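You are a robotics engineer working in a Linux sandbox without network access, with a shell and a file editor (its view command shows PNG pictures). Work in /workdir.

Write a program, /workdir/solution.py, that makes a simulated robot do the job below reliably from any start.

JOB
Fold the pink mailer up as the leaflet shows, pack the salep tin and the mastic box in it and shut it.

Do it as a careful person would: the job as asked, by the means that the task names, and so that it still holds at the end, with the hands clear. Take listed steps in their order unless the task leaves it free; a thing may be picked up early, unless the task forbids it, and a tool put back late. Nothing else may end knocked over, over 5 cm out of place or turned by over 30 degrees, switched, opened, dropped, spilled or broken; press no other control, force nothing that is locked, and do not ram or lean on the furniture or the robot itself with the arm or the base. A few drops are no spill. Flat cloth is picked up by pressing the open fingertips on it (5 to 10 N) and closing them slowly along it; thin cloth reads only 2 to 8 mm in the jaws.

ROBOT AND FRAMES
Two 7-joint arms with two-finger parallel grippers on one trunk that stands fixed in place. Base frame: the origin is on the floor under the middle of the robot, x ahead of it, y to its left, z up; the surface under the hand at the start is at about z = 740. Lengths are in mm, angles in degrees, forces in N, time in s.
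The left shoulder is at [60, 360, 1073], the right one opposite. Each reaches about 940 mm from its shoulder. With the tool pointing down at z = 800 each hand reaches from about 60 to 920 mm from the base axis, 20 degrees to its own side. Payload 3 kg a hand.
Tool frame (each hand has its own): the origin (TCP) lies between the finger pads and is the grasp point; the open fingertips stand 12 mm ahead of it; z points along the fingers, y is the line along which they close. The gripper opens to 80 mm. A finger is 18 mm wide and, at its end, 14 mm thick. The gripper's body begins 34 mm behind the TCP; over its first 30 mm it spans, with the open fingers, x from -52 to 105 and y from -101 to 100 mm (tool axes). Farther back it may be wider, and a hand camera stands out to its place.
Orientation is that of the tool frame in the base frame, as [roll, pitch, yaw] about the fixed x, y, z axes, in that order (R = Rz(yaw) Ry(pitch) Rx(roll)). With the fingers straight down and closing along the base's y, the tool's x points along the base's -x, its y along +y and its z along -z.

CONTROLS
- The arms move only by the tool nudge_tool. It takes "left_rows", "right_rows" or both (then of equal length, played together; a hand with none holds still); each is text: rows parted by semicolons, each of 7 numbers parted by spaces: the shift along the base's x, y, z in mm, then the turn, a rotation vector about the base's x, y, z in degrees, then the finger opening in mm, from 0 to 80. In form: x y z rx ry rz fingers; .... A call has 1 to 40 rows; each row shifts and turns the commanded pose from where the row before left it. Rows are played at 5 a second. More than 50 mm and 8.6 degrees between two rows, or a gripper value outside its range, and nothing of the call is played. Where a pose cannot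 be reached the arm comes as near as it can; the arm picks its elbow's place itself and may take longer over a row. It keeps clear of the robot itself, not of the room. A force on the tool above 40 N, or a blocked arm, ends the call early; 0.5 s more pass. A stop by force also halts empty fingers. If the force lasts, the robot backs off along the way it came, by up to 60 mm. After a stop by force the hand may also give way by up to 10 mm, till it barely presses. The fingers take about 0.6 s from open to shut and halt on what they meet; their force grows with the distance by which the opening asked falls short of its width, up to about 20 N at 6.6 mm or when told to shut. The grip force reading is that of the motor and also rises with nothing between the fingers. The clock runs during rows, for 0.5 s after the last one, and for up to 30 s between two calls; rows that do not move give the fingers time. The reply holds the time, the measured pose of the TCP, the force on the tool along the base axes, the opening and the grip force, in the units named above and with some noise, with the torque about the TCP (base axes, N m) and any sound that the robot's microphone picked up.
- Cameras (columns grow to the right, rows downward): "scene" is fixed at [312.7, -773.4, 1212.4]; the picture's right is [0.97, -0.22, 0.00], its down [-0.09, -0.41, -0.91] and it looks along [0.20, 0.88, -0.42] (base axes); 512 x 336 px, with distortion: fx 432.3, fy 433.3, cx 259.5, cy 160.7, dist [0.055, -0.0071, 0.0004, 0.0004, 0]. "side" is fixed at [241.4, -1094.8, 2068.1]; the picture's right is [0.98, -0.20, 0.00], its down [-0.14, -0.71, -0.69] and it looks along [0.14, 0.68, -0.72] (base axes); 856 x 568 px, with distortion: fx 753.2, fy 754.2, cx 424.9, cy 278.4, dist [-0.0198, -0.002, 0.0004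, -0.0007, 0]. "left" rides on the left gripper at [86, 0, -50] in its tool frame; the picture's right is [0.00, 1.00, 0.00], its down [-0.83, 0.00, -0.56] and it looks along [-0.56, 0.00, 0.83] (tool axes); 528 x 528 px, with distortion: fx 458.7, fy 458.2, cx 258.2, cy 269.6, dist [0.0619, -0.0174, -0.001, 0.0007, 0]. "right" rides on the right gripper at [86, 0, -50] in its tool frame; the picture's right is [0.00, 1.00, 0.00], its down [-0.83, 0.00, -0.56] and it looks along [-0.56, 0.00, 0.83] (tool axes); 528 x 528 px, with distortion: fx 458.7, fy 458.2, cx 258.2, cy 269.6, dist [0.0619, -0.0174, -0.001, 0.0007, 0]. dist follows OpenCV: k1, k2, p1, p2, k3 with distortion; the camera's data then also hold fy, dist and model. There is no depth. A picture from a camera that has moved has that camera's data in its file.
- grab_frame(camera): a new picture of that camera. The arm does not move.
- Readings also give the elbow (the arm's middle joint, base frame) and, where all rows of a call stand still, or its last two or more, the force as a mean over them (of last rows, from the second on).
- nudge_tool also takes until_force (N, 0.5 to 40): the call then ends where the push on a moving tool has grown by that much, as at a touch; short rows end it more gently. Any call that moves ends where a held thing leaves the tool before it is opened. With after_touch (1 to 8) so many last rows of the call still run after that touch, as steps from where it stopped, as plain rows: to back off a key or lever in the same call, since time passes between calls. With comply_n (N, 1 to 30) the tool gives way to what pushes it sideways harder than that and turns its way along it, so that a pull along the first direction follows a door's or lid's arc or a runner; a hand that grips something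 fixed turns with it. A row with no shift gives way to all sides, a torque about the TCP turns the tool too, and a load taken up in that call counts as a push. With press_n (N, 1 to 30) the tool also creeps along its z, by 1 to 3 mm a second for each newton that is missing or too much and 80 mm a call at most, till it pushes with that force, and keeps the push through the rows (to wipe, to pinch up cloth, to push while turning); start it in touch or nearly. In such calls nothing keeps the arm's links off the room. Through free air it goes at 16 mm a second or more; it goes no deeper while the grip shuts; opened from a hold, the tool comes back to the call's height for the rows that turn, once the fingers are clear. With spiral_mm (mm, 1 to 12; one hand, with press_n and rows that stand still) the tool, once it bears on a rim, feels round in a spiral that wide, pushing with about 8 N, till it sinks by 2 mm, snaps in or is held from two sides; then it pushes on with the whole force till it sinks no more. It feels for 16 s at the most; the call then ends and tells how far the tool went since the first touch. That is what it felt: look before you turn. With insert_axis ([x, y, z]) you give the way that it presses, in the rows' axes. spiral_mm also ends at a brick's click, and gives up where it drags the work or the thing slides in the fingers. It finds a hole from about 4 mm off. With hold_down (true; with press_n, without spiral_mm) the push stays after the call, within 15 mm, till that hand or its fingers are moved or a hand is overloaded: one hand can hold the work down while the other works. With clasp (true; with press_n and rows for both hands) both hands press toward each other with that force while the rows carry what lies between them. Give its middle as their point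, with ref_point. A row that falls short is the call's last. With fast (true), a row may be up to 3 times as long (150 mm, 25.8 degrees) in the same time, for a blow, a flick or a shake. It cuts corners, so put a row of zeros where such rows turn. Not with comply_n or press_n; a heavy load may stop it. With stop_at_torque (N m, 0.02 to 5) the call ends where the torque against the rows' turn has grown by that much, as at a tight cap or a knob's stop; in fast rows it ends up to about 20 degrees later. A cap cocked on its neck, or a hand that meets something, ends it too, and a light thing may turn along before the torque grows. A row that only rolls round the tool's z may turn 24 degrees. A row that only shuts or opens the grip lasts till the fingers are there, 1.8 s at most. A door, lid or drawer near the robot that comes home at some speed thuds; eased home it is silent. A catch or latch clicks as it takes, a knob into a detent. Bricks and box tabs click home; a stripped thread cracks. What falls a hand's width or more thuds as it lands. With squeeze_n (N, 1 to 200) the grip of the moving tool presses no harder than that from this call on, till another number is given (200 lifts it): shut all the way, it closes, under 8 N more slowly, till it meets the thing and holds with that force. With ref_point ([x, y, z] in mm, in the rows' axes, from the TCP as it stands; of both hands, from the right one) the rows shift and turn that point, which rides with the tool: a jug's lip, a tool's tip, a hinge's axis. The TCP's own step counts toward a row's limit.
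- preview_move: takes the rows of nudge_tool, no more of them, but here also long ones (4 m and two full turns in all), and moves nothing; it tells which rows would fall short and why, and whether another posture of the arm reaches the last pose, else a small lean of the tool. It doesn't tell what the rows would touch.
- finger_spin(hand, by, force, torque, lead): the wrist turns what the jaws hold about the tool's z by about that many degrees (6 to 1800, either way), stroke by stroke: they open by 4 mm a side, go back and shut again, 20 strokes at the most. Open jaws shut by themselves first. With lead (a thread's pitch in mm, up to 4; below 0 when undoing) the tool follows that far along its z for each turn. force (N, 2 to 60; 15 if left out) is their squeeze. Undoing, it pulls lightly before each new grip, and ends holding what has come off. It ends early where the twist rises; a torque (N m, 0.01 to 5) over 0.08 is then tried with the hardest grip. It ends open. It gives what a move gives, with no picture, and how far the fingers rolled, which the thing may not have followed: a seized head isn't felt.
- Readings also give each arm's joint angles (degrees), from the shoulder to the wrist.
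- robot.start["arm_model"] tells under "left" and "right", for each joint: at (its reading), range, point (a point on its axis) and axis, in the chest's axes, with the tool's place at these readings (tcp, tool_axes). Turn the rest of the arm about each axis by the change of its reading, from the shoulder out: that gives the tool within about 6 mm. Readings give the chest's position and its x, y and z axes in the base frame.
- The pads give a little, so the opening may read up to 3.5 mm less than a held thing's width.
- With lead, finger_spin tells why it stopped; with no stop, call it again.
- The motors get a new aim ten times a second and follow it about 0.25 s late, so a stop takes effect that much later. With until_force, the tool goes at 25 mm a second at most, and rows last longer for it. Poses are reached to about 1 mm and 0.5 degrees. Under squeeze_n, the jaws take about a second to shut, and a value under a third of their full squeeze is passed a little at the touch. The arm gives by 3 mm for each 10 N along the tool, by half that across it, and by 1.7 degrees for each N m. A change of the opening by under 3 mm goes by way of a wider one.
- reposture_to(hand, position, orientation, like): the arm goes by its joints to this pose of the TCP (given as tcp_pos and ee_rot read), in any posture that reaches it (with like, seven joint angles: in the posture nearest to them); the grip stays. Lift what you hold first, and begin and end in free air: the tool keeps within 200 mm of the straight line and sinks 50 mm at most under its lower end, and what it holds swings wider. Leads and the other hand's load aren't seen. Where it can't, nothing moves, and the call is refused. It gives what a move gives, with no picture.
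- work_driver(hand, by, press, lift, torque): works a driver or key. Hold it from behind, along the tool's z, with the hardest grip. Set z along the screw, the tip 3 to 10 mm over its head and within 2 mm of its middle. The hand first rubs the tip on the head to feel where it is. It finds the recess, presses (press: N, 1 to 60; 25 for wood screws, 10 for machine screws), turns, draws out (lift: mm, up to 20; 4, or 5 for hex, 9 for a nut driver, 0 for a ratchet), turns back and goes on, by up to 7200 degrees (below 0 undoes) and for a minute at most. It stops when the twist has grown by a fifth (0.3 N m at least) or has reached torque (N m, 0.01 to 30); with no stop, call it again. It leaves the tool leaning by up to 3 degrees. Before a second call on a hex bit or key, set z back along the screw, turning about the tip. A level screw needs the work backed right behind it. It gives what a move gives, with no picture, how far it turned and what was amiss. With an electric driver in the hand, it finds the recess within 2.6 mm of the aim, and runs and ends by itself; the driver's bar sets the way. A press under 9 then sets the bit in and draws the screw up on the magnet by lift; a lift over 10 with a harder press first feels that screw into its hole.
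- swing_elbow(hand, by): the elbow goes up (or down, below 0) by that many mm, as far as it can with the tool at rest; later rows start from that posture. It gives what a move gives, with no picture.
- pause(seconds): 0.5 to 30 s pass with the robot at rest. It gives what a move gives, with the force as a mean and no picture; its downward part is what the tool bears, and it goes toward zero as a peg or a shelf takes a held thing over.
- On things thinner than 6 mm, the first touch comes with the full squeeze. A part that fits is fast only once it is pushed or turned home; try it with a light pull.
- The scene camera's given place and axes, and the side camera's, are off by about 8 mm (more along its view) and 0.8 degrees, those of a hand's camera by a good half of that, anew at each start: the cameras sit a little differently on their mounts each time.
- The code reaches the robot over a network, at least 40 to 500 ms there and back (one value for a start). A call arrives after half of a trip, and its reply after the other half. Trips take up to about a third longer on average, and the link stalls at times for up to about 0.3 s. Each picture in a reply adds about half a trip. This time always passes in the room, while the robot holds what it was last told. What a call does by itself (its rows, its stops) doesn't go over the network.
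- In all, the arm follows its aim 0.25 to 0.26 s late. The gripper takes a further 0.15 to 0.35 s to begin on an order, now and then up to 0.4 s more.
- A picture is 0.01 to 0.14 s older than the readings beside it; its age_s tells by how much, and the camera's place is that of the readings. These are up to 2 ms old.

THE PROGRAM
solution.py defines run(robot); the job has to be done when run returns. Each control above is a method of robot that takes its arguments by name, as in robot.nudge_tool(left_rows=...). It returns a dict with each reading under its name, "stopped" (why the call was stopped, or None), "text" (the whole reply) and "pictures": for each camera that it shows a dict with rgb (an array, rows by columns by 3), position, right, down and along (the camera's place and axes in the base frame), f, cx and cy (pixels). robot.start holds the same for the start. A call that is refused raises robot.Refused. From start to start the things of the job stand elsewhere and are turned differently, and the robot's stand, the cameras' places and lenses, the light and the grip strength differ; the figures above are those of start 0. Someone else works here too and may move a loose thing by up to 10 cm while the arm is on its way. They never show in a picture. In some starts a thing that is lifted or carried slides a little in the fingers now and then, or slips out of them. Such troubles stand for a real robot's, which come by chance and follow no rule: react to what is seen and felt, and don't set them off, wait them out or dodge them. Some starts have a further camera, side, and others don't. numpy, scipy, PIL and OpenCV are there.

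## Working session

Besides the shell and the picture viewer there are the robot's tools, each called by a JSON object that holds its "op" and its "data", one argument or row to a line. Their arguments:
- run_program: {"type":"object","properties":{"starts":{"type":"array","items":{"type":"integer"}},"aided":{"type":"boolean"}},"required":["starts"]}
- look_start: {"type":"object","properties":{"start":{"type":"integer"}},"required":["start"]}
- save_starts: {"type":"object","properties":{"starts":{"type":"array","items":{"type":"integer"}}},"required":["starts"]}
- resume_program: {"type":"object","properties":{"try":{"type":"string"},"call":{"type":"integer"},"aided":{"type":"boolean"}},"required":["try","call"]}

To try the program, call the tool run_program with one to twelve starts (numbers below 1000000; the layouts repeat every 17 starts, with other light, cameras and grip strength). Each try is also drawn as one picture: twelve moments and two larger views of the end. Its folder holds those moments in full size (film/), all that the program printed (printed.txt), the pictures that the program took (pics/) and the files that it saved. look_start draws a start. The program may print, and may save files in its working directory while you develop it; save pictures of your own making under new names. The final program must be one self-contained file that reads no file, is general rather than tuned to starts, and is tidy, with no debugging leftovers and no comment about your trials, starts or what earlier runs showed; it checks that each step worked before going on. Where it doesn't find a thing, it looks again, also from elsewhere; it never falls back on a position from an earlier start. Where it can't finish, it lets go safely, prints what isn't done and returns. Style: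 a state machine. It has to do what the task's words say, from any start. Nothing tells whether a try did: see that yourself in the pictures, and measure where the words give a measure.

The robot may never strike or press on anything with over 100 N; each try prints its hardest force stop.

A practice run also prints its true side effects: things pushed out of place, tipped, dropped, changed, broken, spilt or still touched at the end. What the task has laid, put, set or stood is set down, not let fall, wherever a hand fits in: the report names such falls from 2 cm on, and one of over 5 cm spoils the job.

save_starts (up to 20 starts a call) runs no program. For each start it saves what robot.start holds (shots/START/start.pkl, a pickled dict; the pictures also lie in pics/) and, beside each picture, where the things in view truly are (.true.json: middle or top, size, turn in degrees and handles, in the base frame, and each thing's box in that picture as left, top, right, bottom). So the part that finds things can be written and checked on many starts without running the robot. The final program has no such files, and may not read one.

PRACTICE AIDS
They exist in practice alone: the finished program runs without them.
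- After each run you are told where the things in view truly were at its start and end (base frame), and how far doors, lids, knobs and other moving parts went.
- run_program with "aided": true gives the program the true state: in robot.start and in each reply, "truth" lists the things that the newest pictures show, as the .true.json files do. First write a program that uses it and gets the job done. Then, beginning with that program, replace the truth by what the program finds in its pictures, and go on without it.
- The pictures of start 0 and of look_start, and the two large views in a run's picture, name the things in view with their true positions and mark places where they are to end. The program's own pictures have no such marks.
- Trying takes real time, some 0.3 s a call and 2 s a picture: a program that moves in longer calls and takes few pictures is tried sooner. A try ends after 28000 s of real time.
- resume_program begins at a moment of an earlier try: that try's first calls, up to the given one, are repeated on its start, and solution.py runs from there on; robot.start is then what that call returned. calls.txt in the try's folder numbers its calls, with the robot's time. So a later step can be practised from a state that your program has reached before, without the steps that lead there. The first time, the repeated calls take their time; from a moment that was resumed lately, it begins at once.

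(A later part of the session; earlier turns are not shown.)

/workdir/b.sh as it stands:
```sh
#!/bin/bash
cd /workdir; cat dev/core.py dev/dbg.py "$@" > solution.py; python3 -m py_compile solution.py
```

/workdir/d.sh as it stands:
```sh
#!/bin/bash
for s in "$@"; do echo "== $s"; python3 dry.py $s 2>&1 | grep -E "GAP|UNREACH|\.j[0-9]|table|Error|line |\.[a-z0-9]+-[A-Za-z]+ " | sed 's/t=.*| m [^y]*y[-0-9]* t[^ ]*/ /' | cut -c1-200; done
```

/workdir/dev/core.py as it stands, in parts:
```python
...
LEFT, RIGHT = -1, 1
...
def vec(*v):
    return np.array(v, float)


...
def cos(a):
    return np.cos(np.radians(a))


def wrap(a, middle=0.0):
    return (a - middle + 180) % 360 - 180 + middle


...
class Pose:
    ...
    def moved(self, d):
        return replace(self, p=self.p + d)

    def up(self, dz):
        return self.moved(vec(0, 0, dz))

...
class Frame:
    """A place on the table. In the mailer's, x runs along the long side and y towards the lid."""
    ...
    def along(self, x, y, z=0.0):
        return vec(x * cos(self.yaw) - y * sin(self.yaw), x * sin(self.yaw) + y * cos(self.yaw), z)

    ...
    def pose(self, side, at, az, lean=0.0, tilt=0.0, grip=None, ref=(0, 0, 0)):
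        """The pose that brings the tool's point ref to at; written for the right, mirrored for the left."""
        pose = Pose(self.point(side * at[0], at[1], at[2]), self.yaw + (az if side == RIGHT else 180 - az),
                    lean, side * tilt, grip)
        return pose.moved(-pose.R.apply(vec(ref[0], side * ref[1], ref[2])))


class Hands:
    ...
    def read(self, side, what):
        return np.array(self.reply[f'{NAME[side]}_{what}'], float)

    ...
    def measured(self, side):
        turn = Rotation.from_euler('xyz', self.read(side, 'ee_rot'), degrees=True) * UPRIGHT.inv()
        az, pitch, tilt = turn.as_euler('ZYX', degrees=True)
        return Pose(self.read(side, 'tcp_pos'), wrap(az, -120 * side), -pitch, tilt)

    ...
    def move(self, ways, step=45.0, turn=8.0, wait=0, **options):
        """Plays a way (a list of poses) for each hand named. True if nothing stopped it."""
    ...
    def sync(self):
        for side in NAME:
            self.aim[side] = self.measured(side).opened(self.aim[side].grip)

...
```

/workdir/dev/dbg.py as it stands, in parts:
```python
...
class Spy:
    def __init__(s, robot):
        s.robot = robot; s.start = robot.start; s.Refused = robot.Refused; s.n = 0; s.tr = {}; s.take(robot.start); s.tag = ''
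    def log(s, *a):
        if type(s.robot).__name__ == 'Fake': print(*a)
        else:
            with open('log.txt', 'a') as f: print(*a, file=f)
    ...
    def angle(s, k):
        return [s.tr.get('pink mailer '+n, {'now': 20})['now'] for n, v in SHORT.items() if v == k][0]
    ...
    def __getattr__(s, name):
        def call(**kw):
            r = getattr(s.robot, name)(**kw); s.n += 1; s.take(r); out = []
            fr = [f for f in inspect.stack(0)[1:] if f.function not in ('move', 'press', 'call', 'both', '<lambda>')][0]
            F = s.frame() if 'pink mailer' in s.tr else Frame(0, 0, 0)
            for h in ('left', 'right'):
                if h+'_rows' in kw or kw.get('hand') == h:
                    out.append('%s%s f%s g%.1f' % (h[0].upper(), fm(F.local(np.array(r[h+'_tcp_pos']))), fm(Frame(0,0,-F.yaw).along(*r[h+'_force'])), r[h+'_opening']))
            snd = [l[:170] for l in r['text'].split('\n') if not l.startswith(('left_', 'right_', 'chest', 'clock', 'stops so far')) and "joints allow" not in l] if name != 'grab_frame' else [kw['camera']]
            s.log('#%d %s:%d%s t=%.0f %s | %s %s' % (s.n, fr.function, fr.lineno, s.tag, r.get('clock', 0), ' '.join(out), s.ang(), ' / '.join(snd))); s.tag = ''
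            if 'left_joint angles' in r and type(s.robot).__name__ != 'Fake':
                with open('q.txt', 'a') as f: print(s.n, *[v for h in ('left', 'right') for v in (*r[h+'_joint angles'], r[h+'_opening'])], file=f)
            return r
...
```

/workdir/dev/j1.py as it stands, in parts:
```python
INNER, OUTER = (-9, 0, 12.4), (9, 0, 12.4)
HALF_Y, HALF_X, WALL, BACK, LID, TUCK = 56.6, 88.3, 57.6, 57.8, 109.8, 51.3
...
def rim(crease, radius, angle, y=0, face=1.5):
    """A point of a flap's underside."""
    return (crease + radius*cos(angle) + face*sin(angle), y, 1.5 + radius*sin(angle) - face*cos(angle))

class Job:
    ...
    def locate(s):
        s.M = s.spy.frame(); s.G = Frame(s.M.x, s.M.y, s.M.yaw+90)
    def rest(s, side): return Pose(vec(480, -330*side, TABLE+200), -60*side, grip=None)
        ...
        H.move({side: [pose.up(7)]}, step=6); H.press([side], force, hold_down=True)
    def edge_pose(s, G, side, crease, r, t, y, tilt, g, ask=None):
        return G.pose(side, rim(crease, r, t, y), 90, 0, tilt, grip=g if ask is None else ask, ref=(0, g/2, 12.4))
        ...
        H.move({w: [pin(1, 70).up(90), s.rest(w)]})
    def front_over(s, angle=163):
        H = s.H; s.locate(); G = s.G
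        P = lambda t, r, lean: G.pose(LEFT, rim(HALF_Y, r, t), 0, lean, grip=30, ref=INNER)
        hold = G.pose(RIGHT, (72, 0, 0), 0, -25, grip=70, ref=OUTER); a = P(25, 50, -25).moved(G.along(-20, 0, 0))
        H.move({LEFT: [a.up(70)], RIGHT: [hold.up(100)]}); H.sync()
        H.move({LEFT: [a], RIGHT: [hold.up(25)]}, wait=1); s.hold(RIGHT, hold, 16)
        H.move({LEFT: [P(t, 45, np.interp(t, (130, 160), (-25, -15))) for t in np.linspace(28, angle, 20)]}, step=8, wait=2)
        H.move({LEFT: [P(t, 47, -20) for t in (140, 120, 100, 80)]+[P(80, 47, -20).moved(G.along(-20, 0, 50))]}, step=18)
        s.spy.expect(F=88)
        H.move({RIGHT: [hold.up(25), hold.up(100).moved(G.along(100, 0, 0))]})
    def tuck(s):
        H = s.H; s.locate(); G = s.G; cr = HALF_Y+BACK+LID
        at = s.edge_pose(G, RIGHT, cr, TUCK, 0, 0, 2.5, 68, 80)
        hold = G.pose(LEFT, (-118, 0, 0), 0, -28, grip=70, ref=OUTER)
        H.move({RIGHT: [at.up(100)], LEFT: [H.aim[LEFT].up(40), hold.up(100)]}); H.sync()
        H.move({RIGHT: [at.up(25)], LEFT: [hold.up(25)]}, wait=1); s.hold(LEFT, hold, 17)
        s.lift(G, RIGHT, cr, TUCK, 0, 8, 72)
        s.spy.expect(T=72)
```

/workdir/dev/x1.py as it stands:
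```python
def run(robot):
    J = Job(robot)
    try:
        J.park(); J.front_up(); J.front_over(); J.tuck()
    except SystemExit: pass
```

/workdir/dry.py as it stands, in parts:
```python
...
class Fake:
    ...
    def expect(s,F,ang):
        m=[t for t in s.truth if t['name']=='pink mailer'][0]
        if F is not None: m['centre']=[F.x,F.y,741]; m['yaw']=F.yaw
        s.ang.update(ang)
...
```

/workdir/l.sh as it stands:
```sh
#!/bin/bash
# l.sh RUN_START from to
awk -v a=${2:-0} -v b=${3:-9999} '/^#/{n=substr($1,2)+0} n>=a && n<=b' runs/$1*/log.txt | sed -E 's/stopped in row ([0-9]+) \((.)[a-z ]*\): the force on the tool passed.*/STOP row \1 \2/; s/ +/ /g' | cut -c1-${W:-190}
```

```bash
cd /workdir; W=130 ./l.sh 031_start15 4 60 | cut -d' ' -f1,4-
```

```text
#4 R[-0.0 17.7 17.6] f[8.0 3.7 25.4] g70.1 | | m 599 77 741 y180 t0 
#5 L[-30.0 -151.6 17.4] f[0.5 -0.7 0.5] g39.9 | | m 599 77 741 y180 t0 
#6 L[-29.9 -151.5 12.9] f[0.5 -0.3 1.0] g40.2 | | m 599 77 741 y180 t0 stopped in row 6 (left hand): the force on the
#7 L[-29.9 -151.6 12.9] f[0.1 -0.1 1.0] g40.2 | | m 599 77 741 y180 t0 
#8 L[-29.9 -151.6 12.9] f[0.1 0.7 -0.5] g40.2 | | m 599 77 741 y180 t0 
#9 L[-29.2 -151.2 12.9] f[0.8 -1.3 1.6] g40.0 | | m 600 77 741 y180 t0 
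#10 L[-29.9 -149.3 13.0] f[1.0 0.5 0.3] g39.8 | | m 600 77 741 y180 t0 
#11 L[-29.7 -148.8 13.0] f[0.8 -0.6 1.0] g39.8 | | m 600 77 741 y180 t0 
#12 L[-29.6 -148.5 12.8] f[0.4 -3.0 1.9] g39.4 | | m 600 77 741 y180 t0 
#13 L[-29.6 -148.4 13.0] f[-1.1 -3.5 -0.2] g39.4 | | m 600 77 741 y180 t0 
#14 L[-29.6 -148.1 13.0] f[0.9 -5.9 -0.3] g39.2 | | m 600 77 741 y180 t0 
#15 L[-29.7 -147.8 13.0] f[0.5 -6.9 2.3] g38.8 | | m 600 77 741 y180 t0 
#16 L[-29.8 -147.6 13.0] f[3.3 -8.4 3.2] g38.6 | | m 600 77 741 y180 t0 
#17 L[-29.9 -147.4 13.1] f[1.3 -10.4 2.2] g38.6 | | m 600 77 741 y180 t0 
#18 L[-29.8 -147.2 13.9] f[0.6 -9.6 -1.4] g38.8 | | m 600 77 741 y180 t0 
#19 L[-29.9 -147.1 15.7] f[1.2 -9.6 -0.2] g38.5 | F=3 | m 600 77 741 y180 t0 
#20 L[-30.2 -146.8 17.3] f[-1.1 -11.4 -0.7] g38.5 | F=4 | m 600 77 741 y180 t0 
#21 L[-29.0 -146.2 19.8] f[-1.2 -10.0 -1.1] g38.5 | F=7 | m 600 77 741 y180 t0 
#22 L[-29.0 -146.2 21.7] f[0.1 -9.8 -1.4] g38.7 | F=9 | m 600 77 741 y180 t0 
#23 L[-29.0 -146.0 23.7] f[-1.1 -7.7 -2.0] g38.6 | F=11 | m 600 77 741 y180 t0 
#24 L[-28.1 -156.4 25.1] f[-0.0 0.3 0.0] g39.9 | | m 600 77 741 y180 t0 
#25 R[-0.7 17.9 17.6] f[1.5 3.1 17.8] g69.7 | | m 600 77 741 y180 t0 
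#26 R[-0.8 17.9 17.5] f[3.2 2.5 26.6] g69.7 | | m 600 77 741 y180 t0 
#27 L[-30.8 -152.6 16.1] f[-0.6 -0.6 0.8] g39.9 | | m 600 77 741 y180 t0 
#28 L[-30.7 -152.0 12.9] f[-0.8 0.3 2.8] g39.8 | | m 600 77 741 y180 t0 stopped in row 6 (left hand): the force on th
#29 L[-30.6 -151.8 12.9] f[-0.1 -0.5 2.2] g39.8 | | m 600 77 741 y180 t0 
#30 L[-30.9 -152.0 13.3] f[0.5 -0.4 -0.4] g40.1 | | m 600 77 741 y180 t0 
#31 L[-30.9 -150.7 13.1] f[0.7 -0.2 0.5] g40.1 | | m 600 77 741 y180 t0 
#32 L[-31.0 -150.0 13.4] f[0.1 0.3 -0.2] g40.1 | | m 600 77 741 y180 t0 
#33 L[-31.0 -148.7 14.0] f[-1.1 1.1 0.8] g40.1 | | m 600 77 741 y180 t0 
#34 L[-30.9 -148.7 14.0] f[0.1 0.2 0.4] g40.1 | | m 600 77 741 y180 t0 
#35 L[-30.9 -148.2 14.1] f[-0.3 -2.5 -0.1] g39.6 | | m 600 77 741 y180 t0 
#36 L[-31.0 -148.0 14.1] f[-1.3 -4.3 0.4] g39.0 | | m 600 77 741 y180 t0 
#37 L[-31.1 -147.8 13.7] f[0.8 -6.2 1.2] g39.2 | | m 600 77 741 y180 t0 
#38 L[-31.1 -147.5 13.7] f[-1.3 -7.8 -0.9] g39.0 | | m 600 77 741 y180 t0 
#39 L[-31.4 -147.2 13.5] f[2.6 -9.2 2.1] g38.6 | | m 600 77 741 y180 t0 
#40 L[-31.1 -146.9 14.7] f[-0.0 -11.1 -0.6] g38.4 | F=1 | m 600 77 741 y180 t0 
#41 L[-31.1 -147.0 16.2] f[0.1 -10.5 -0.7] g38.4 | F=2 | m 600 77 741 y180 t0 
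#42 L[-31.4 -146.7 18.7] f[-0.3 -10.2 -1.0] g38.4 | F=5 | m 600 77 741 y180 t0 
#43 L[-31.4 -146.5 20.3] f[0.7 -10.0 -0.2] g38.4 | F=6 | m 600 77 741 y180 t0 
#44 L[-30.2 -146.1 22.5] f[-2.4 -8.8 -2.4] g38.9 | F=9 | m 601 77 741 y180 t0 
#45 L[-30.3 -145.6 25.1] f[-2.1 -9.0 -1.6] g38.9 | F=11 | m 601 77 741 y180 t0 
#46 L[-29.8 -155.8 25.6] f[-0.2 -0.8 0.1] g40.4 | | m 601 77 741 y180 t0 
#47 R[-0.5 17.8 17.7] f[-1.0 -0.2 14.8] g69.6 | | m 601 77 741 y180 t0 
#48 R[-0.5 17.8 17.6] f[2.3 2.8 25.2] g69.7 | | m 601 77 741 y180 t0 
```

```bash
cd /workdir; python3 - <<'EOF'
import re
s = open('dev/j1.py').read()
a = s.index('    def edge_pose'); b = s.index('    def front_over')
new = '''    def back_pose(s, G, side, crease, r, t, y):
        return G.pose(side, rim(crease, r, t, y), 90, 0, -1, grip=0, ref=(0, -14, 12.4))
    def pinch_pose(s, G, side, crease, r, t, y, grip=0):
        return G.pose(side, rim(crease, r, t, y, 0), 90, 0, 90-t, grip=grip)
    def touch(s, side, pose):
        H = s.H
        H.move({side: [pose.up(4)]}, step=6)
        H.move({side: [pose.up(-4)]}, step=1, until_force=2)
        return H.measured(side).p[2] - pose.p[2]
    def lean_on(s, side, direction, force, first):
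        H = s.H; d = first
        for i in range(7):
            H.move({side: [H.aim[side].moved(direction*d)]}, step=2, wait=2)
            f = -H.read(side, 'force') @ direction
            if f > force-1.5: return True
            d = np.clip((force-f)/2.5, 1, 4)
        return False
    def lift(s, G, side, crease, radius, y, force, end):
        H = s.H; P = lambda t, r: s.back_pose(G, side, crease, r, t, y); inward = G.along(-side, 0, 0)
        dz = s.touch(side, P(0, radius+5)); s.spy.log('dz', dz)
        if not s.lean_on(side, inward, force, 7): raise SystemExit
        error = (H.measured(side).p - P(0, radius).p) @ inward; load = (H.aim[side].p - H.measured(side).p) @ inward
        s.spy.log('error %.1f load %.1f' % (error, load))
        way = [P(t, radius - np.interp(t, (50, 80), (load, 13))).moved(inward*error) for t in np.arange(4, end+1, 4)]
        H.move({side: way[:10]}); H.move({side: way[10:]}, wait=1)
        H.move({side: [P(t, radius-12).moved(inward*error) for t in np.linspace(end, 50, 6)[1:]]})
    def front_up(s):
        H = s.H; s.locate(); M = s.M; bearing = np.degrees(np.arctan2(M.y, M.x))
        w = LEFT if cos(M.yaw-bearing) < 0 else RIGHT
        G = Frame(M.x, M.y, M.yaw-90*w); u = np.clip(-w*wrap(G.yaw-bearing+90)/90, 0, 1); y = 48
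        at = s.back_pose(G, w, HALF_Y, WALL+5, 0, y)
        hold = G.pose(-w, (44-10*u, -12-55*u, 0), -65*u, -28, grip=70, ref=OUTER)
        H.move({w: [at.up(150)], -w: [hold.up(150)]}); H.sync()
        H.move({w: [at.up(25)], -w: [hold.up(25)]}, wait=1)
        s.hold(-w, hold, 20)
        s.lift(G, w, HALF_Y, WALL, y, 11, 108)
        s.spy.expect(F=58)
        if s.spy.angle('F') < 30: raise SystemExit
        H.move({-w: [hold.up(35), hold.up(200).moved(vec(0, 100*w, 0)), s.rest(-w)], w: [H.aim[w].up(45)]}); H.sync()
        s.locate(); M = s.M; G = Frame(M.x, M.y, M.yaw-90*w)
        goal = Frame(s.cx, 50, 180); turn = wrap(goal.yaw - M.yaw, -60)
        pin = lambda k, g=0: s.pinch_pose(Frame(M.x+(goal.x-M.x)*min(1, 2*k), M.y+(goal.y-M.y)*k, G.yaw+turn*k), w, HALF_Y, 45, 70, 35, g)
        H.move({w: [pin(0, 60).up(45), pin(0, 60).up(15)]}); H.move({w: [pin(0, 60), pin(0)]}, step=8, wait=3)
        H.move({w: [pin(k).up(7) for k in np.linspace(0, 1, 16)]+[pin(1).up(.5)]}, step=25, wait=1)
        s.spy.expect(goal, F=58)
        H.move({w: [pin(1, 60)]}, wait=2)
        H.move({w: [pin(1, 60).up(90), s.rest(w)]})
'''
s = s[:a] + new + s[b:]
a = s.index('    def tuck')
s = s[:a] + '''    def tuck(s):
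        H = s.H; s.locate(); G = s.G; cr = HALF_Y+BACK+LID
        at = s.back_pose(G, RIGHT, cr, TUCK+5, 0, 0)
        hold = G.pose(LEFT, (-118, 0, 0), 0, -28, grip=70, ref=OUTER)
        H.move({RIGHT: [at.up(100)], LEFT: [H.aim[LEFT].up(40), hold.up(100)]}); H.sync()
        H.move({RIGHT: [at.up(25)], LEFT: [hold.up(25)]}, wait=1); s.hold(LEFT, hold, 20)
        s.lift(G, RIGHT, cr, TUCK, 0, 11, 100)
        s.spy.expect(T=55)
'''
open('dev/j1.py','w').write(s)
EOF
./b.sh dev/j1.py dev/x1.py; ./d.sh $(seq 0 16); cat dry.py
```

```text
== 0
#7 front_up:252   l.j4=171@11
#8 front_up:253   l.j4=172@0
== 1
== 2
== 3
== 4
== 5
== 6
#16 lean_on:232   GAP -15 r.hub/l.hub@3
#17 lean_on:232   GAP -18 l.hub/r.hub@3
#18 lean_on:232   GAP -20 r.hub/l.hub@3
#19 lean_on:232   GAP -22 l.hub/r.hub@3
== 7
== 8
== 9
== 10
== 11
== 12
#7 front_up:252   r.j4=170@9
#8 front_up:253   r.j4=171@0
== 13
== 14
== 15
== 16
"""dry.py START [yaw x y]: plays solution.py on a kinematic stand-in and reports clearances."""
import sys, pickle, json, runpy, copy; sys.path.insert(0,'dev')
from model import *
EDGES=[240,380,450,305,300,354,293,293,390,300,293,307,248,280,430,353,396]
class Refused(Exception): pass
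class Fake:
    Refused=Refused
    def __init__(s,n):
        s.start=pickle.load(open('shots/%d/start.pkl'%n,'rb')); s.edge=EDGES[n]; s.t=0; s.ang={}
        s.truth=[t for t in json.load(open('shots/%d/pics/000_side.true.json'%n))['things'] if t['name'] in('pink mailer','salep tin','mastic box')]
        s.start['truth']=s.truth
        s.P={h:[np.array(s.start[h+'_tcp_pos'],float),Rot.from_euler('xyz',s.start[h+'_ee_rot'],degrees=True),s.start[h+'_opening']] for h in ARMS}
        s.q={h:np.radians(s.start[h+'_joint angles']) for h in ARMS}
    def expect(s,F,ang):
        m=[t for t in s.truth if t['name']=='pink mailer'][0]
        if F is not None: m['centre']=[F.x,F.y,741]; m['yaw']=F.yaw
        s.ang.update(ang)
    def reply(s,txt=''):
        r=dict(clock=s.t,stopped=None,text=txt,truth=s.truth,pictures=s.start['pictures'])
        for h,(p,R,g) in s.P.items():
            r.update({h+'_tcp_pos':p.tolist(),h+'_ee_rot':R.as_euler('xyz',degrees=True).tolist(),h+'_opening':g,h+'_force':[0,0,0],h+'_grip_force':0,h+'_wrist_torque':[0,0,0],h+'_joint angles':np.degrees(s.q[h]).tolist()})
        return r
    def grab_frame(s,camera): return s.reply()
    def pause(s,seconds): s.t+=seconds; return s.reply()
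    def nudge_tool(s,**kw):
        rows={h:np.array([[float(v) for v in r.split()] for r in kw[h+'_rows'].split(';')]) for h in ARMS if h+'_rows' in kw}
        n=len(next(iter(rows.values()))); assert n<=40; worst={}
        def note(k,v,txt):
            if k not in worst or v<worst[k][0]: worst[k]=(v,txt)
        m=[t for t in s.truth if t['name']=='pink mailer'][0]; o=np.array([*m['centre'][:2],740.]); Q=Rot.from_euler('z',m['yaw'],degrees=True)
        for i in range(n):
            for h,R in rows.items():
                assert np.linalg.norm(R[i,:3])<=50.01 and np.linalg.norm(R[i,3:6])<=8.6 and 0<=R[i,6]<=80, R[i]
                s.P[h]=[s.P[h][0]+R[i,:3],Rot.from_rotvec(R[i,3:6],degrees=True)*s.P[h][1],R[i,6]]
            if i%3 and i<n-1: continue
            H={h:Hand(h,*s.P[h],s.q[h]) for h in ARMS}
            for h in H: s.q[h]=H[h].q
            d=hand_gap(H['left'],H['right'])
            if d[0]<(-15 if 'hub' in d[1]+d[2] else 20): note('gap',d[0],'GAP %.0f %s/%s@%d'%(*d,i))
            for h in rows:
                a=H[h]; mg=np.degrees(np.minimum(a.q-ARMS[h].rng[:,0],ARMS[h].rng[:,1]-a.q))
                if a.ep>1 or a.er>.5: note(h+'u',-a.ep,'UNREACH %s %.0f %.0f@%d'%(h[0],a.ep,a.er,i))
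                if mg.min()<5: note(h+'j',mg.min(),'%s.j%d=%.0f@%d'%(h[0],mg.argmin()+1,np.degrees(a.q[mg.argmin()]),i))
                lo=a.lowest(s.edge)
                if lo[0]<10: note(h+'t',lo[0],'%s.%s-table %.0f@%d'%(h[0],lo[1],lo[0],i))
                for k,(R,t) in fold(s.ang).items():
                    for part,d in a.part_dist(o+Q.apply(_PTS[k]@R.T+t)).items():
                        if part not in('tip','shank') and d-1.5<5: note(h+k,d,'%s.%s-%s %.0f@%d'%(h[0],part,k,d-1.5,i))
        s.t+=n*.2+.8
        return s.reply('; '.join(v[1] for v in worst.values()))
from model import _PTS
runpy.run_path('solution.py')['run'](Fake(int(sys.argv[1])))
```

```bash
cd /workdir; sed -i "s/s.tag = ''\$/s.tag = ''; s.fake = type(robot).__name__ == 'Fake'/;" dev/dbg.py; grep -n "s.fake" dev/dbg.py | cut -c1-60; python3 - <<'EOF'
s=open('/workdir/dev/dbg.py').read()
s=s.replace("' / '.join(snd))); s.tag = ''; s.fake = type(robot).__name__ == 'Fake'","' / '.join(snd))); s.tag = ''")
open('/workdir/dev/dbg.py','w').write(s)
s=open('/workdir/dev/j1.py').read()
s=s.replace("if f > force-1.5: return True","if f > force-1.5 or s.spy.fake: return True")
open('/workdir/dev/j1.py','w').write(s)
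EOF
./b.sh dev/j1.py dev/x1.py; ./d.sh $(seq 0 16)
```

```text
8:        s.robot = robot; s.start = robot.start; s.Refused 
39:            s.log('#%d %s:%d%s t=%.0f %s | %s %s' % (s.n,
== 0
#7 front_up:252   l.j4=171@11
#8 front_up:253   l.j4=172@0
== 1
== 2
#9 lift:244   GAP -36 l.hub/r.hub@17
#10 lift:245   GAP -28 l.hub/r.hub@0
== 3
== 4
== 5
== 6
#14 lift:244   GAP -32 l.hub/r.hub@9
#15 lift:244   GAP -67 l.hub/r.hub@17
#16 lift:245   GAP -63 l.hub/r.hub@0
== 7
== 8
#15 lift:244   GAP -40 l.hub/r.hub@17
#16 lift:245   GAP -33 l.hub/r.hub@0
== 9
== 10
== 11
== 12
#7 front_up:252   r.j4=170@9
#8 front_up:253   r.j4=171@0
== 13
== 14
#21 lift:244   GAP 7 r.slab/l.slab@17
#22 lift:245   GAP 16 r.slab/l.slab@0
== 15
#21 lift:244   GAP -30 l.hub/r.hub@17
#22 lift:245   GAP -22 l.hub/r.hub@0
== 16
```

```bash
cd /workdir; sed -i 's/0, 1); y = 48/0, 1); y = 56/; s/(44-10\*u, -12-55\*u, 0)/(46-12*u, -16-51*u, 0)/; s/s.lift(G, w, HALF_Y, WALL, y, 11, 108)/s.lift(G, w, HALF_Y, WALL, y, 11, 104)/' dev/j1.py; ./b.sh dev/j1.py dev/x1.py; ./d.sh 14 8 1
```

```text
== 14
#21 lift:244   GAP 12 r.slab/l.slab@15
== 8
#15 lift:244   GAP -33 l.hub/r.hub@16
#16 lift:245   GAP -26 l.hub/r.hub@0
== 1
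```

{"op": "run_program", "data": {
  "starts": [0,6,14,12],
  "aided": true
}}

```text
start 0: the program ran to its end; ended at 102 s after 42 calls; force stops 0; side effects: parcel lid is still touched; parcel flap is still touched; picture: runs/032_start0/film.png
truly, at the start (base frame, mm): pink mailer middle [422.0, 156.0, 741.0], turned -135.0 degrees; salep tin middle [363.0, 364.0, 748.0], turned -112.0 degrees; pink mailer inside top [425.0, 153.0, 743.0], turned -135.0 degrees; mastic box middle [492.0, -273.0, 748.0], turned 178.0 degrees; pink mailer left front ear middle [440.0, 293.0, 741.0], turned to -0.0 degrees (shut 90.0, open 0.0); pink mailer left wall top middle [528.0, 261.0, 741.0], turned to 0.0 degrees (shut 90.0, open 0.0); pink mailer left inner wall middle [551.0, 284.0, 741.0], turned to 0.0 degrees (shut 90.0, open 0.0); pink mailer left outer wall middle [505.0, 239.0, 741.0], turned to -0.0 degrees (shut 90.0, open 0.0); pink mailer front wall middle [362.0, 216.0, 741.0], turned to 0.0 degrees (shut 90.0, open 0.0); pink mailer left back ear middle [559.0, 173.0, 741.0], turned to 0.0 degrees (shut 90.0, open 0.0); pink mailer tuck flap middle [598.0, -21.0, 741.0], turned to -0.0 degrees (shut 90.0, open 0.0); pink mailer right lid wing middle [472.0, -34.0, 741.0], turned to 0.0 degrees (shut 90.0, open 0.0); pink mailer back wall middle [482.0, 95.0, 741.0], turned to -0.0 degrees (shut 90.0, open 0.0); pink mailer lid middle [541.0, 36.0, 741.0], turned to -0.0 degrees (shut 90.0, open 0.0); pink mailer right front ear middle [285.0, 138.0, 741.0], turned to -0.0 degrees (shut 90.0, open 0.0); pink mailer right outer wall middle [338.0, 73.0, 741.0], turned to -0.0 degrees (shut 90.0, open 0.0)
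truly, at the end (base frame, mm): pink mailer middle [483.0, 43.0, 742.0], turned -180.0 degrees; salep tin middle [363.0, 364.0, 748.0], turned -112.0 degrees; pink mailer inside top [483.0, 39.0, 743.0], turned -180.0 degrees; mastic box middle [480.0, -352.0, 748.0], turned 180.0 degrees; pink mailer tuck flap middle [483.0, -194.0, 763.0], turned to 59.5 degrees (shut 90.0, open 0.0); pink mailer back wall middle [483.0, -42.0, 741.0], turned to -0.1 degrees (shut 90.0, open 0.0); pink mailer lid middle [483.0, -126.0, 741.0], turned to 0.1 degrees (shut 90.0, open 0.0); pink mailer right lid wing middle [385.0, -127.0, 742.0], turned to 0.3 degrees (shut 90.0, open 0.0); pink mailer left lid wing middle [582.0, -127.0, 742.0], turned to 0.3 degrees (shut 90.0, open 0.0); pink mailer right back ear middle [373.0, -41.0, 742.0], turned to 0.4 degrees (shut 90.0, open 0.0); pink mailer left back ear middle [593.0, -41.0, 742.0], turned to 0.3 degrees (shut 90.0, open 0.0); pink mailer right outer wall middle [365.0, 43.0, 742.0], turned to 0.0 degrees (shut 90.0, open 0.0); pink mailer left outer wall middle [600.0, 44.0, 742.0], turned to 0.0 degrees (shut 90.0, open 0.0); pink mailer front wall middle [483.0, 107.0, 769.0], turned to 75.7 degrees (shut 90.0, open 0.0); pink mailer right wall top middle [333.0, 43.0, 742.0], turned to 0.0 degrees (shut 90.0, open 0.0); pink mailer left wall top middle [633.0, 44.0, 742.0], turned to 0.0 degrees (shut 90.0, open 0.0)
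truly, parts that move: pink mailer left front ear turns from 90 (shut) to 0 (open) degrees: -0 at the start, -16.4 to -0 on the way, -4.5 at the end; pink mailer left wall top turns from 90 (shut) to 0 (open) degrees: 0 at the start, 0 to 0 on the way, 0 at the end; pink mailer left inner wall turns from 90 (shut) to 0 (open) degrees: 0 at the start, 0 to 0 on the way, 0 at the end; pink mailer left outer wall turns from 90 (shut) to 0 (open) degrees: -0 at the start, -0 to 0.2 on the way, 0 at the end; pink mailer front wall turns from 90 (shut) to 0 (open) degrees: 0 at the start, 0 to 145.5 on the way, 75.7 at the end; pink mailer left back ear turns from 90 (shut) to 0 (open) degrees: 0 at the start, 0 to 0.3 on the way, 0.3 at the end; pink mailer tuck flap turns from 90 (shut) to 0 (open) degrees: -0 at the start, -0.1 to 93.5 on the way, 59.5 at the end; pink mailer right lid wing turns from 90 (shut) to 0 (open) degrees: 0 at the start, 0 to 0.3 on the way, 0.3 at the end

start 6: the program ran to its end; ended at 44 s after 19 calls; force stops 0; side effects: parcel is still touched; picture: runs/032_start6/film.png
truly, at the start (base frame, mm): pink mailer middle [534.0, -22.0, 741.0], turned 150.0 degrees; salep tin middle [535.0, 218.0, 748.0], turned 93.0 degrees; pink mailer inside top [532.0, -25.0, 743.0], turned 150.0 degrees; mastic box middle [455.0, -439.0, 748.0], turned 58.0 degrees; pink mailer right front ear middle [481.0, 106.0, 741.0], turned to -0.0 degrees (shut 90.0, open 0.0); pink mailer front wall middle [577.0, 52.0, 741.0], turned to 0.0 degrees (shut 90.0, open 0.0); pink mailer right outer wall middle [432.0, 37.0, 741.0], turned to -0.0 degrees (shut 90.0, open 0.0); pink mailer right wall top middle [404.0, 53.0, 741.0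], turned to 0.0 degrees (shut 90.0, open 0.0); pink mailer right inner wall middle [377.0, 69.0, 741.0], turned to 0.0 degrees (shut 90.0, open 0.0); pink mailer tuck flap middle [408.0, -238.0, 741.0], turned to -0.0 degrees (shut 90.0, open 0.0); pink mailer left lid wing middle [533.0, -219.0, 741.0], turned to 0.0 degrees (shut 90.0, open 0.0); pink mailer lid middle [449.0, -168.0, 741.0], turned to -0.0 degrees (shut 90.0, open 0.0); pink mailer left front ear middle [671.0, -4.0, 741.0], turned to -0.0 degrees (shut 90.0, open 0.0); pink mailer right back ear middle [397.0, -40.0, 741.0], turned to 0.0 degrees (shut 90.0, open 0.0); pink mailer left back ear middle [586.0, -150.0, 741.0], turned to 0.0 degrees (shut 90.0, open 0.0); pink mailer back wall middle [491.0, -96.0, 741.0], turned to -0.0 degrees (shut 90.0, open 0.0)
truly, at the end (base frame, mm): pink mailer middle [534.0, -24.0, 741.0], turned 149.0 degrees; salep tin middle [625.0, 188.0, 748.0], turned 90.0 degrees; pink mailer inside top [532.0, -28.0, 743.0], turned 149.0 degrees; mastic box middle [455.0, -439.0, 748.0], turned 58.0 degrees; pink mailer back wall middle [489.0, -98.0, 742.0], turned to 0.1 degrees (shut 90.0, open 0.0); pink mailer front wall middle [577.0, 47.0, 752.0], turned to 20.8 degrees (shut 90.0, open 0.0); pink mailer left front ear middle [671.0, -11.0, 751.0], turned to -0.0 degrees (shut 90.0, open 0.0); pink mailer right back ear middle [396.0, -39.0, 742.0], turned to 0.1 degrees (shut 90.0, open 0.0); pink mailer right outer wall middle [434.0, 37.0, 742.0], turned to 0.8 degrees (shut 90.0, open 0.0); pink mailer lid middle [446.0, -169.0, 742.0], turned to -0.0 degrees (shut 90.0, open 0.0); pink mailer left back ear middle [584.0, -153.0, 742.0], turned to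 0.0 degrees (shut 90.0, open 0.0); pink mailer left outer wall middle [634.0, -85.0, 742.0], turned to 0.7 degrees (shut 90.0, open 0.0); pink mailer right wall top middle [406.0, 54.0, 742.0], turned to -0.0 degrees (shut 90.0, open 0.0); pink mailer right lid wing middle [361.0, -119.0, 742.0], turned to 0.0 degrees (shut 90.0, open 0.0); pink mailer left wall top middle [662.0, -102.0, 742.0], turned to -0.0 degrees (shut 90.0, open 0.0); pink mailer right front ear middle [483.0, 103.0, 751.0], turned to 0.0 degrees (shut 90.0, open 0.0)
truly, parts that move: pink mailer right front ear turns from 90 (shut) to 0 (open) degrees: -0 at the start, -0 to -0 on the way, 0 at the end; pink mailer front wall turns from 90 (shut) to 0 (open) degrees: 0 at the start, 0 to 32 on the way, 20.8 at the end; pink mailer right outer wall turns from 90 (shut) to 0 (open) degrees: -0 at the start, -0 to 0.8 on the way, 0.8 at the end; pink mailer right wall top turns from 90 (shut) to 0 (open) degrees: 0 at the start, 0 to 0 on the way, -0 at the end; pink mailer right inner wall turns from 90 (shut) to 0 (open) degrees: 0 at the start, 0 to 0 on the way, 0 at the end; pink mailer tuck flap turns from 90 (shut) to 0 (open) degrees: -0 at the start, -0 to -0 on the way, -0 at the end; pink mailer left lid wing turns from 90 (shut) to 0 (open) degrees: 0 at the start, 0 to 0 on the way, 0 at the end; pink mailer lid turns from 90 (shut) to 0 (open) degrees: -0 at the start, -0 to -0 on the way, -0 at the end

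start 14: the program ran to its end; ended at 115 s after 48 calls; force stops 0; side effects: parcel lid is still touched; parcel flap is still touched; picture: runs/032_start14/film.png
truly, at the start (base frame, mm): pink mailer middle [600.0, -2.0, 741.0], turned 30.0 degrees; salep tin middle [677.0, 289.0, 748.0], turned 65.0 degrees; pink mailer inside top [598.0, 1.0, 743.0], turned 30.0 degrees; mastic box middle [685.0, -333.0, 748.0], turned 76.0 degrees; pink mailer tuck flap middle [474.0, 213.0, 741.0], turned to -0.0 degrees (shut 90.0, open 0.0); pink mailer right lid wing middle [599.0, 194.0, 741.0], turned to 0.0 degrees (shut 90.0, open 0.0); pink mailer lid middle [515.0, 144.0, 741.0], turned to -0.0 degrees (shut 90.0, open 0.0); pink mailer left front ear middle [547.0, -130.0, 741.0], turned to -0.0 degrees (shut 90.0, open 0.0); pink mailer right back ear middle [652.0, 125.0, 741.0], turned to 0.0 degrees (shut 90.0, open 0.0); pink mailer left lid wing middle [429.0, 96.0, 741.0], turned to 0.0 degrees (shut 90.0, open 0.0); pink mailer back wall middle [557.0, 72.0, 741.0], turned to -0.0 degrees (shut 90.0, open 0.0); pink mailer front wall middle [642.0, -76.0, 741.0], turned to 0.0 degrees (shut 90.0, open 0.0); pink mailer left outer wall middle [498.0, -61.0, 741.0], turned to -0.0 degrees (shut 90.0, open 0.0); pink mailer left wall top middle [470.0, -78.0, 741.0], turned to -0.0 degrees (shut 90.0, open 0.0); pink mailer left inner wall middle [442.0, -94.0, 741.0], turned to -0.0 degrees (shut 90.0, open 0.0); pink mailer left back ear middle [462.0, 15.0, 741.0], turned to 0.0 degrees (shut 90.0, open 0.0)
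truly, at the end (base frame, mm): pink mailer middle [603.0, 39.0, 742.0], turned 179.0 degrees; salep tin middle [600.0, 350.0, 748.0], turned 0.0 degrees; pink mailer inside top [603.0, 35.0, 743.0], turned 179.0 degrees; mastic box middle [599.0, -350.0, 748.0], turned 0.0 degrees; pink mailer tuck flap middle [601.0, -199.0, 763.0], turned to 56.5 degrees (shut 90.0, open 0.0); pink mailer back wall middle [602.0, -46.0, 741.0], turned to -0.1 degrees (shut 90.0, open 0.0); pink mailer lid middle [601.0, -130.0, 741.0], turned to 0.1 degrees (shut 90.0, open 0.0); pink mailer left lid wing middle [700.0, -132.0, 742.0], turned to 0.2 degrees (shut 90.0, open 0.0); pink mailer right lid wing middle [503.0, -130.0, 742.0], turned to 0.4 degrees (shut 90.0, open 0.0); pink mailer left back ear middle [712.0, -46.0, 742.0], turned to 0.2 degrees (shut 90.0, open 0.0); pink mailer right back ear middle [492.0, -44.0, 742.0], turned to 0.5 degrees (shut 90.0, open 0.0); pink mailer left outer wall middle [721.0, 38.0, 742.0], turned to 0.0 degrees (shut 90.0, open 0.0); pink mailer right outer wall middle [486.0, 41.0, 742.0], turned to 0.0 degrees (shut 90.0, open 0.0); pink mailer front wall middle [604.0, 103.0, 769.0], turned to 74.6 degrees (shut 90.0, open 0.0); pink mailer left wall top middle [753.0, 38.0, 742.0], turned to 0.0 degrees (shut 90.0, open 0.0); pink mailer right wall top middle [453.0, 41.0, 742.0], turned to -0.0 degrees (shut 90.0, open 0.0)
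truly, parts that move: pink mailer tuck flap turns from 90 (shut) to 0 (open) degrees: -0 at the start, -0 to 89.1 on the way, 56.5 at the end; pink mailer right lid wing turns from 90 (shut) to 0 (open) degrees: 0 at the start, 0 to 0.4 on the way, 0.4 at the end; pink mailer lid turns from 90 (shut) to 0 (open) degrees: -0 at the start, -0 to 6.2 on the way, 0.1 at the end; pink mailer left front ear turns from 90 (shut) to 0 (open) degrees: -0 at the start, -13.9 to -0 on the way, -2.3 at the end; pink mailer right back ear turns from 90 (shut) to 0 (open) degrees: 0 at the start, 0 to 0.5 on the way, 0.5 at the end; pink mailer left lid wing turns from 90 (shut) to 0 (open) degrees: 0 at the start, 0 to 0.2 on the way, 0.2 at the end; pink mailer back wall turns from 90 (shut) to 0 (open) degrees: -0 at the start, -0.1 to 0.2 on the way, -0.1 at the end; pink mailer front wall turns from 90 (shut) to 0 (open) degrees: 0 at the start, 0 to 144.6 on the way, 74.6 at the end

start 12: the program ran to its end; ended at 40 s after 21 calls; force stops 0; side effects: parcel is still touched; parcel back is still touched; picture: runs/032_start12/film.png
truly, at the start (base frame, mm): pink mailer middle [462.0, -149.0, 741.0], turned -94.0 degrees; salep tin middle [428.0, 313.0, 748.0], turned -166.0 degrees; pink mailer inside top [466.0, -149.0, 743.0], turned -94.0 degrees; mastic box middle [364.0, -468.0, 748.0], turned -57.0 degrees; pink mailer right wall top middle [452.0, -298.0, 741.0], turned to 0.0 degrees (shut 90.0, open 0.0); pink mailer right inner wall middle [450.0, -330.0, 741.0], turned to 0.0 degrees (shut 90.0, open 0.0); pink mailer right outer wall middle [454.0, -266.0, 741.0], turned to -0.0 degrees (shut 90.0, open 0.0); pink mailer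 right front ear middle [371.0, -253.0, 741.0], turned to -0.0 degrees (shut 90.0, open 0.0); pink mailer right back ear middle [539.0, -264.0, 741.0], turned to 0.0 degrees (shut 90.0, open 0.0); pink mailer front wall middle [377.0, -143.0, 741.0], turned to 0.0 degrees (shut 90.0, open 0.0); pink mailer back wall middle [548.0, -154.0, 741.0], turned to -0.0 degrees (shut 90.0, open 0.0); pink mailer right lid wing middle [626.0, -258.0, 741.0], turned to 0.0 degrees (shut 90.0, open 0.0); pink mailer lid middle [631.0, -160.0, 741.0], turned to -0.0 degrees (shut 90.0, open 0.0); pink mailer left lid wing middle [639.0, -62.0, 741.0], turned to 0.0 degrees (shut 90.0, open 0.0); pink mailer left front ear middle [386.0, -33.0, 741.0], turned to -0.0 degrees (shut 90.0, open 0.0); pink mailer left back ear middle [554.0, -45.0, 741.0], turned to 0.0 degrees (shut 90.0, open 0.0)
truly, at the end (base frame, mm): pink mailer middle [468.0, -149.0, 741.0], turned -92.0 degrees; salep tin middle [480.0, 349.0, 748.0], turned -180.0 degrees; pink mailer inside top [472.0, -149.0, 743.0], turned -92.0 degrees; mastic box middle [364.0, -468.0, 748.0], turned -57.0 degrees; pink mailer front wall middle [384.0, -146.0, 748.0], turned to 13.9 degrees (shut 90.0, open 0.0); pink mailer left outer wall middle [473.0, -32.0, 742.0], turned to 0.2 degrees (shut 90.0, open 0.0); pink mailer right front ear middle [381.0, -256.0, 748.0], turned to 0.0 degrees (shut 90.0, open 0.0); pink mailer left back ear middle [556.0, -43.0, 742.0], turned to 0.2 degrees (shut 90.0, open 0.0); pink mailer back wall middle [554.0, -152.0, 741.0], turned to 0.0 degrees (shut 90.0, open 0.0); pink mailer left wall top middle [474.0, 1.0, 742.0], turned to -0.0 degrees (shut 90.0, open 0.0); pink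 mailer left front ear middle [389.0, -36.0, 748.0], turned to 0.0 degrees (shut 90.0, open 0.0); pink mailer right outer wall middle [464.0, -267.0, 742.0], turned to 0.0 degrees (shut 90.0, open 0.0); pink mailer left inner wall middle [475.0, 32.0, 742.0], turned to -0.0 degrees (shut 90.0, open 0.0); pink mailer left lid wing middle [642.0, -57.0, 742.0], turned to 0.2 degrees (shut 90.0, open 0.0); pink mailer lid middle [638.0, -155.0, 742.0], turned to 0.0 degrees (shut 90.0, open 0.0); pink mailer right wall top middle [463.0, -299.0, 742.0], turned to -0.0 degrees (shut 90.0, open 0.0)
truly, parts that move: pink mailer right wall top turns from 90 (shut) to 0 (open) degrees: 0 at the start, 0 to 0 on the way, -0 at the end; pink mailer right inner wall turns from 90 (shut) to 0 (open) degrees: 0 at the start, 0 to 0 on the way, 0 at the end; pink mailer right outer wall turns from 90 (shut) to 0 (open) degrees: -0 at the start, -0 to -0 on the way, 0 at the end; pink mailer right front ear turns from 90 (shut) to 0 (open) degrees: -0 at the start, -0 to -0 on the way, 0 at the end; pink mailer right back ear turns from 90 (shut) to 0 (open) degrees: 0 at the start, 0 to 0 on the way, 0 at the end; pink mailer front wall turns from 90 (shut) to 0 (open) degrees: 0 at the start, 0 to 34.2 on the way, 13.9 at the end; pink mailer back wall turns from 90 (shut) to 0 (open) degrees: -0 at the start, -0 to -0 on the way, 0 at the end; pink mailer right lid wing turns from 90 (shut) to 0 (open) degrees: 0 at the start, 0 to 0 on the way, 0 at the end
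```

```bash
cd /workdir; W=175 ./l.sh 032_start6 2 60 | sed -E 's/#([0-9]+) ([a-z_]+):[0-9]+ t=[0-9]+/\1 \2/'; echo;  W=175 ./l.sh 032_start12 10 60 | sed -E 's/#([0-9]+) ([a-z_]+):[0-9]+ t=[0-9]+/\1 \2/'; echo; W=175 ./l.sh 032_start0 10 33 | sed -E 's/#([0-9]+) ([a-z_]+):[0-9]+ t=[0-9]+/\1 \2/'
```

```text
2 park L[119.1 -208.0 18.6] f[0.2 -0.2 -0.6] g80.0 | | m 534 -22 741 y150 t0 
3 park L[119.0 -208.1 18.1] f[-0.6 -0.5 -0.2] g0.2 | | m 534 -22 741 y150 t0 
4 park L[230.2 -297.2 17.2] f[0.2 0.7 -0.3] g0.2 | | m 534 -22 741 y150 t0 
5 park L[230.3 -297.3 17.3] f[0.3 -0.4 -0.6] g80.0 | | m 534 -22 741 y150 t0 
6 park L[228.9 -297.4 136.6] f[0.4 0.3 0.5] g80.0 | | m 534 -22 741 y150 t0 
7 front_up L[-59.9 -132.9 161.8] f[0.2 -0.1 -0.3] g0.0 R[16.5 42.1 164.0] f[-0.1 0.3 -0.3] g70.1 | | m 534 -22 741 y150 t0 
8 front_up L[-54.2 -132.5 36.6] f[0.1 -0.0 -0.2] g0.0 R[15.6 45.5 40.8] f[-0.8 -0.6 0.5] g70.1 | | m 534 -22 741 y150 t0 
9 hold R[14.9 45.0 23.1] f[0.1 -0.1 0.5] g70.1 | | m 534 -22 741 y150 t0 
10 hold R[14.7 45.1 17.7] f[2.3 2.7 19.8] g69.9 | | m 534 -22 741 y150 t0 
11 touch L[-54.4 -132.4 17.5] f[-0.4 -0.0 0.7] g0.0 | | m 534 -22 741 y150 t0 
12 touch L[-53.1 -132.8 12.9] f[-0.2 -0.6 -0.5] g0.0 | | m 534 -22 741 y150 t0 stopped in row 6 (left hand): the force on the tool changed by as much as was asked; t
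dz 0.25755488993877407
13 lean_on L[-54.2 -127.2 13.2] f[-0.4 -2.7 -0.5] g0.0 | | m 534 -22 741 y150 t0 
14 lean_on L[-54.4 -126.8 13.2] f[-0.5 -7.7 0.7] g0.0 | | m 534 -22 741 y150 t0 
15 lean_on L[-54.0 -126.9 13.4] f[-2.3 -8.9 -0.5] g0.0 | | m 534 -22 741 y150 t0 
16 lean_on L[-54.1 -126.5 13.1] f[-1.9 -10.8 1.1] g0.0 | | m 534 -22 741 y150 t0 
error 1.8 load 6.0
17 lift L[-54.0 -117.1 46.8] f[-1.6 -7.3 0.7] g0.0 | F=32 B=1 | m 534 -24 742 y149 t1 
18 lift L[-54.2 -77.4 58.1] f[-1.7 -0.1 -0.9] g0.0 | F=21 | m 534 -24 741 y149 t0 left hand out of reach, approached as far as the arm can: row 12 (row 12: the arm w
19 lift L[-53.9 -116.9 49.5] f[-0.2 1.1 0.8] g0.0 | F=21 | m 534 -24 741 y149 t0 

10 hold L[-57.2 34.4 17.7] f[-3.3 -5.1 19.2] g70.3 | | m 462 -149 741 y-94 t0 
11 touch R[55.4 -135.4 15.6] f[0.1 -0.5 0.2] g0.0 | | m 462 -149 741 y-94 t0 
12 touch R[55.3 -134.9 12.4] f[-0.5 0.4 0.9] g0.0 | | m 462 -149 741 y-94 t0 stopped in row 5 (right hand): the force on the tool changed by as much as was asked; th
dz -0.24244511006122593
13 lean_on R[55.1 -128.2 13.2] f[-0.1 -0.9 1.2] g0.0 | | m 462 -149 741 y-94 t0 
14 lean_on R[54.7 -127.1 13.1] f[2.3 -4.0 1.3] g0.0 | | m 463 -149 741 y-94 t0 
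15 lean_on R[54.3 -126.4 12.9] f[3.4 -7.9 5.1] g0.0 | | m 464 -149 741 y-93 t0 
16 lean_on R[54.7 -126.3 12.8] f[3.3 -8.1 5.4] g0.0 | | m 465 -149 741 y-93 t0 
17 lean_on R[54.0 -127.0 12.7] f[3.8 -8.4 2.8] g0.0 | | m 466 -149 741 y-93 t0 
18 lean_on R[54.2 -126.8 12.8] f[4.8 -9.7 3.0] g0.0 | | m 467 -149 741 y-93 t0 
error 7.2 load 3.2
19 lift R[52.8 -116.2 46.7] f[2.5 -6.5 -0.3] g0.0 | F=34 | m 468 -149 741 y-92 t0 
20 lift R[54.1 -61.0 57.7] f[-0.8 -0.3 0.2] g0.0 | F=14 | m 468 -149 741 y-92 t0 
21 lift R[53.3 -101.7 48.1] f[-0.2 -0.2 -0.3] g0.0 | F=14 | m 468 -149 741 y-92 t0 

10 hold R[27.8 41.2 17.5] f[4.0 -1.8 20.7] g70.6 | | m 422 156 741 y-135 t0 
11 touch L[-58.0 -131.9 16.4] f[0.6 -0.2 -0.3] g0.0 | | m 422 156 741 y-135 t0 
12 touch L[-56.8 -132.6 12.7] f[0.6 -0.1 -0.4] g0.0 | | m 422 156 741 y-135 t0 stopped in row 7 (left hand): the force on the tool changed by as much as was asked; t
dz 0.05755488993884228
13 lean_on L[-57.2 -127.3 12.6] f[-0.5 -1.8 2.0] g0.0 | | m 422 156 741 y-135 t0 
14 lean_on L[-57.6 -127.0 12.8] f[-4.2 -9.3 2.2] g0.0 | | m 423 155 741 y-136 t0 
15 lean_on L[-57.5 -126.4 12.8] f[-6.3 -10.3 1.9] g0.0 | | m 423 155 741 y-136 t0 
error 3.2 load 3.9
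16 lift L[-56.9 -115.9 46.8] f[-4.4 -9.2 1.6] g0.0 | F=36 | m 424 154 741 y-136 t0 
17 lift L[-55.6 -62.9 58.9] f[-2.8 -3.3 2.2] g0.0 | F=100 | m 424 154 741 y-136 t0 
18 lift L[-54.7 -101.4 48.0] f[0.3 -1.7 1.6] g0.0 | F=58 | m 424 154 741 y-136 t0 
19 front_up L[-54.3 -103.7 91.4] f[0.1 0.1 0.3] g0.0 R[298.5 385.0 191.8] f[0.6 0.4 0.5] g70.2 | F=50 | m 425 154 742 y-136 t0 
20 front_up L[-35.0 -70.4 59.4] f[0.1 -0.1 0.5] g60.0 | F=50 | m 425 154 742 y-136 t0 
21 front_up L[-35.8 -78.4 46.4] f[1.0 2.4 7.3] g3.5 | F=65 | m 431 148 741 y-136 t0 
22 front_up L[-35.3 -74.1 48.3] f[-0.3 -0.8 3.7] g2.8 | F=70 | m 482 48 742 y-180 t0 
23 front_up L[-35.6 -74.5 45.2] f[-0.6 -0.3 -0.5] g60.3 | F=50 | m 481 47 742 y-180 t0 
24 front_up L[-0.1 -282.7 201.9] f[-0.2 1.2 0.0] g60.3 | F=50 | m 481 47 742 y-180 t0 
25 front_over L[-1.0 -135.5 100.9] f[0.2 0.4 -0.1] g29.9 R[-0.3 68.9 114.8] f[0.3 0.6 -0.4] g70.2 | F=50 | m 481 47 742 y-180 t0 
26 front_over L[-0.4 -135.7 28.9] f[-0.4 0.1 -0.5] g29.9 R[-1.2 69.0 40.4] f[0.0 0.3 -0.7] g70.2 | F=50 | m 481 47 742 y-180 t0 
27 hold R[-1.4 68.9 21.9] f[0.1 -0.5 0.0] g70.2 | F=50 | m 481 47 742 y-180 t0 
28 hold R[-1.8 68.8 17.5] f[2.9 -1.9 13.6] g70.6 | F=50 | m 481 47 742 y-180 t0 
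29 front_over L[0.0 -36.8 33.9] f[-0.2 -16.9 23.9] g29.7 | F=145 lfe=-15 rfe=-15 | m 483 41 741 y180 t0 
30 front_over L[3.3 -104.2 104.9] f[-0.3 -0.3 -0.4] g29.9 | F=76 lfe=-4 rfe=-4 | m 483 42 742 y180 t0 
31 front_over R[-0.4 164.4 108.0] f[-0.7 -0.4 0.1] g70.3 | F=76 lfe=-4 rfe=-4 | m 483 42 741 y180 t0 
32 tuck L[0.1 121.8 112.2] f[1.4 0.6 0.6] g69.9 R[-2.2 294.7 105.4] f[-0.1 -0.3 0.8] g0.2 | F=76 | m 483 42 741 y180 t0 
33 tuck L[-0.1 120.1 42.7] f[0.3 0.1 -0.4] g69.9 R[1.6 293.9 38.1] f[-0.1 -0.5 -0.3] g0.2 | F=76 | m 483 42 741 y180 t0 
```

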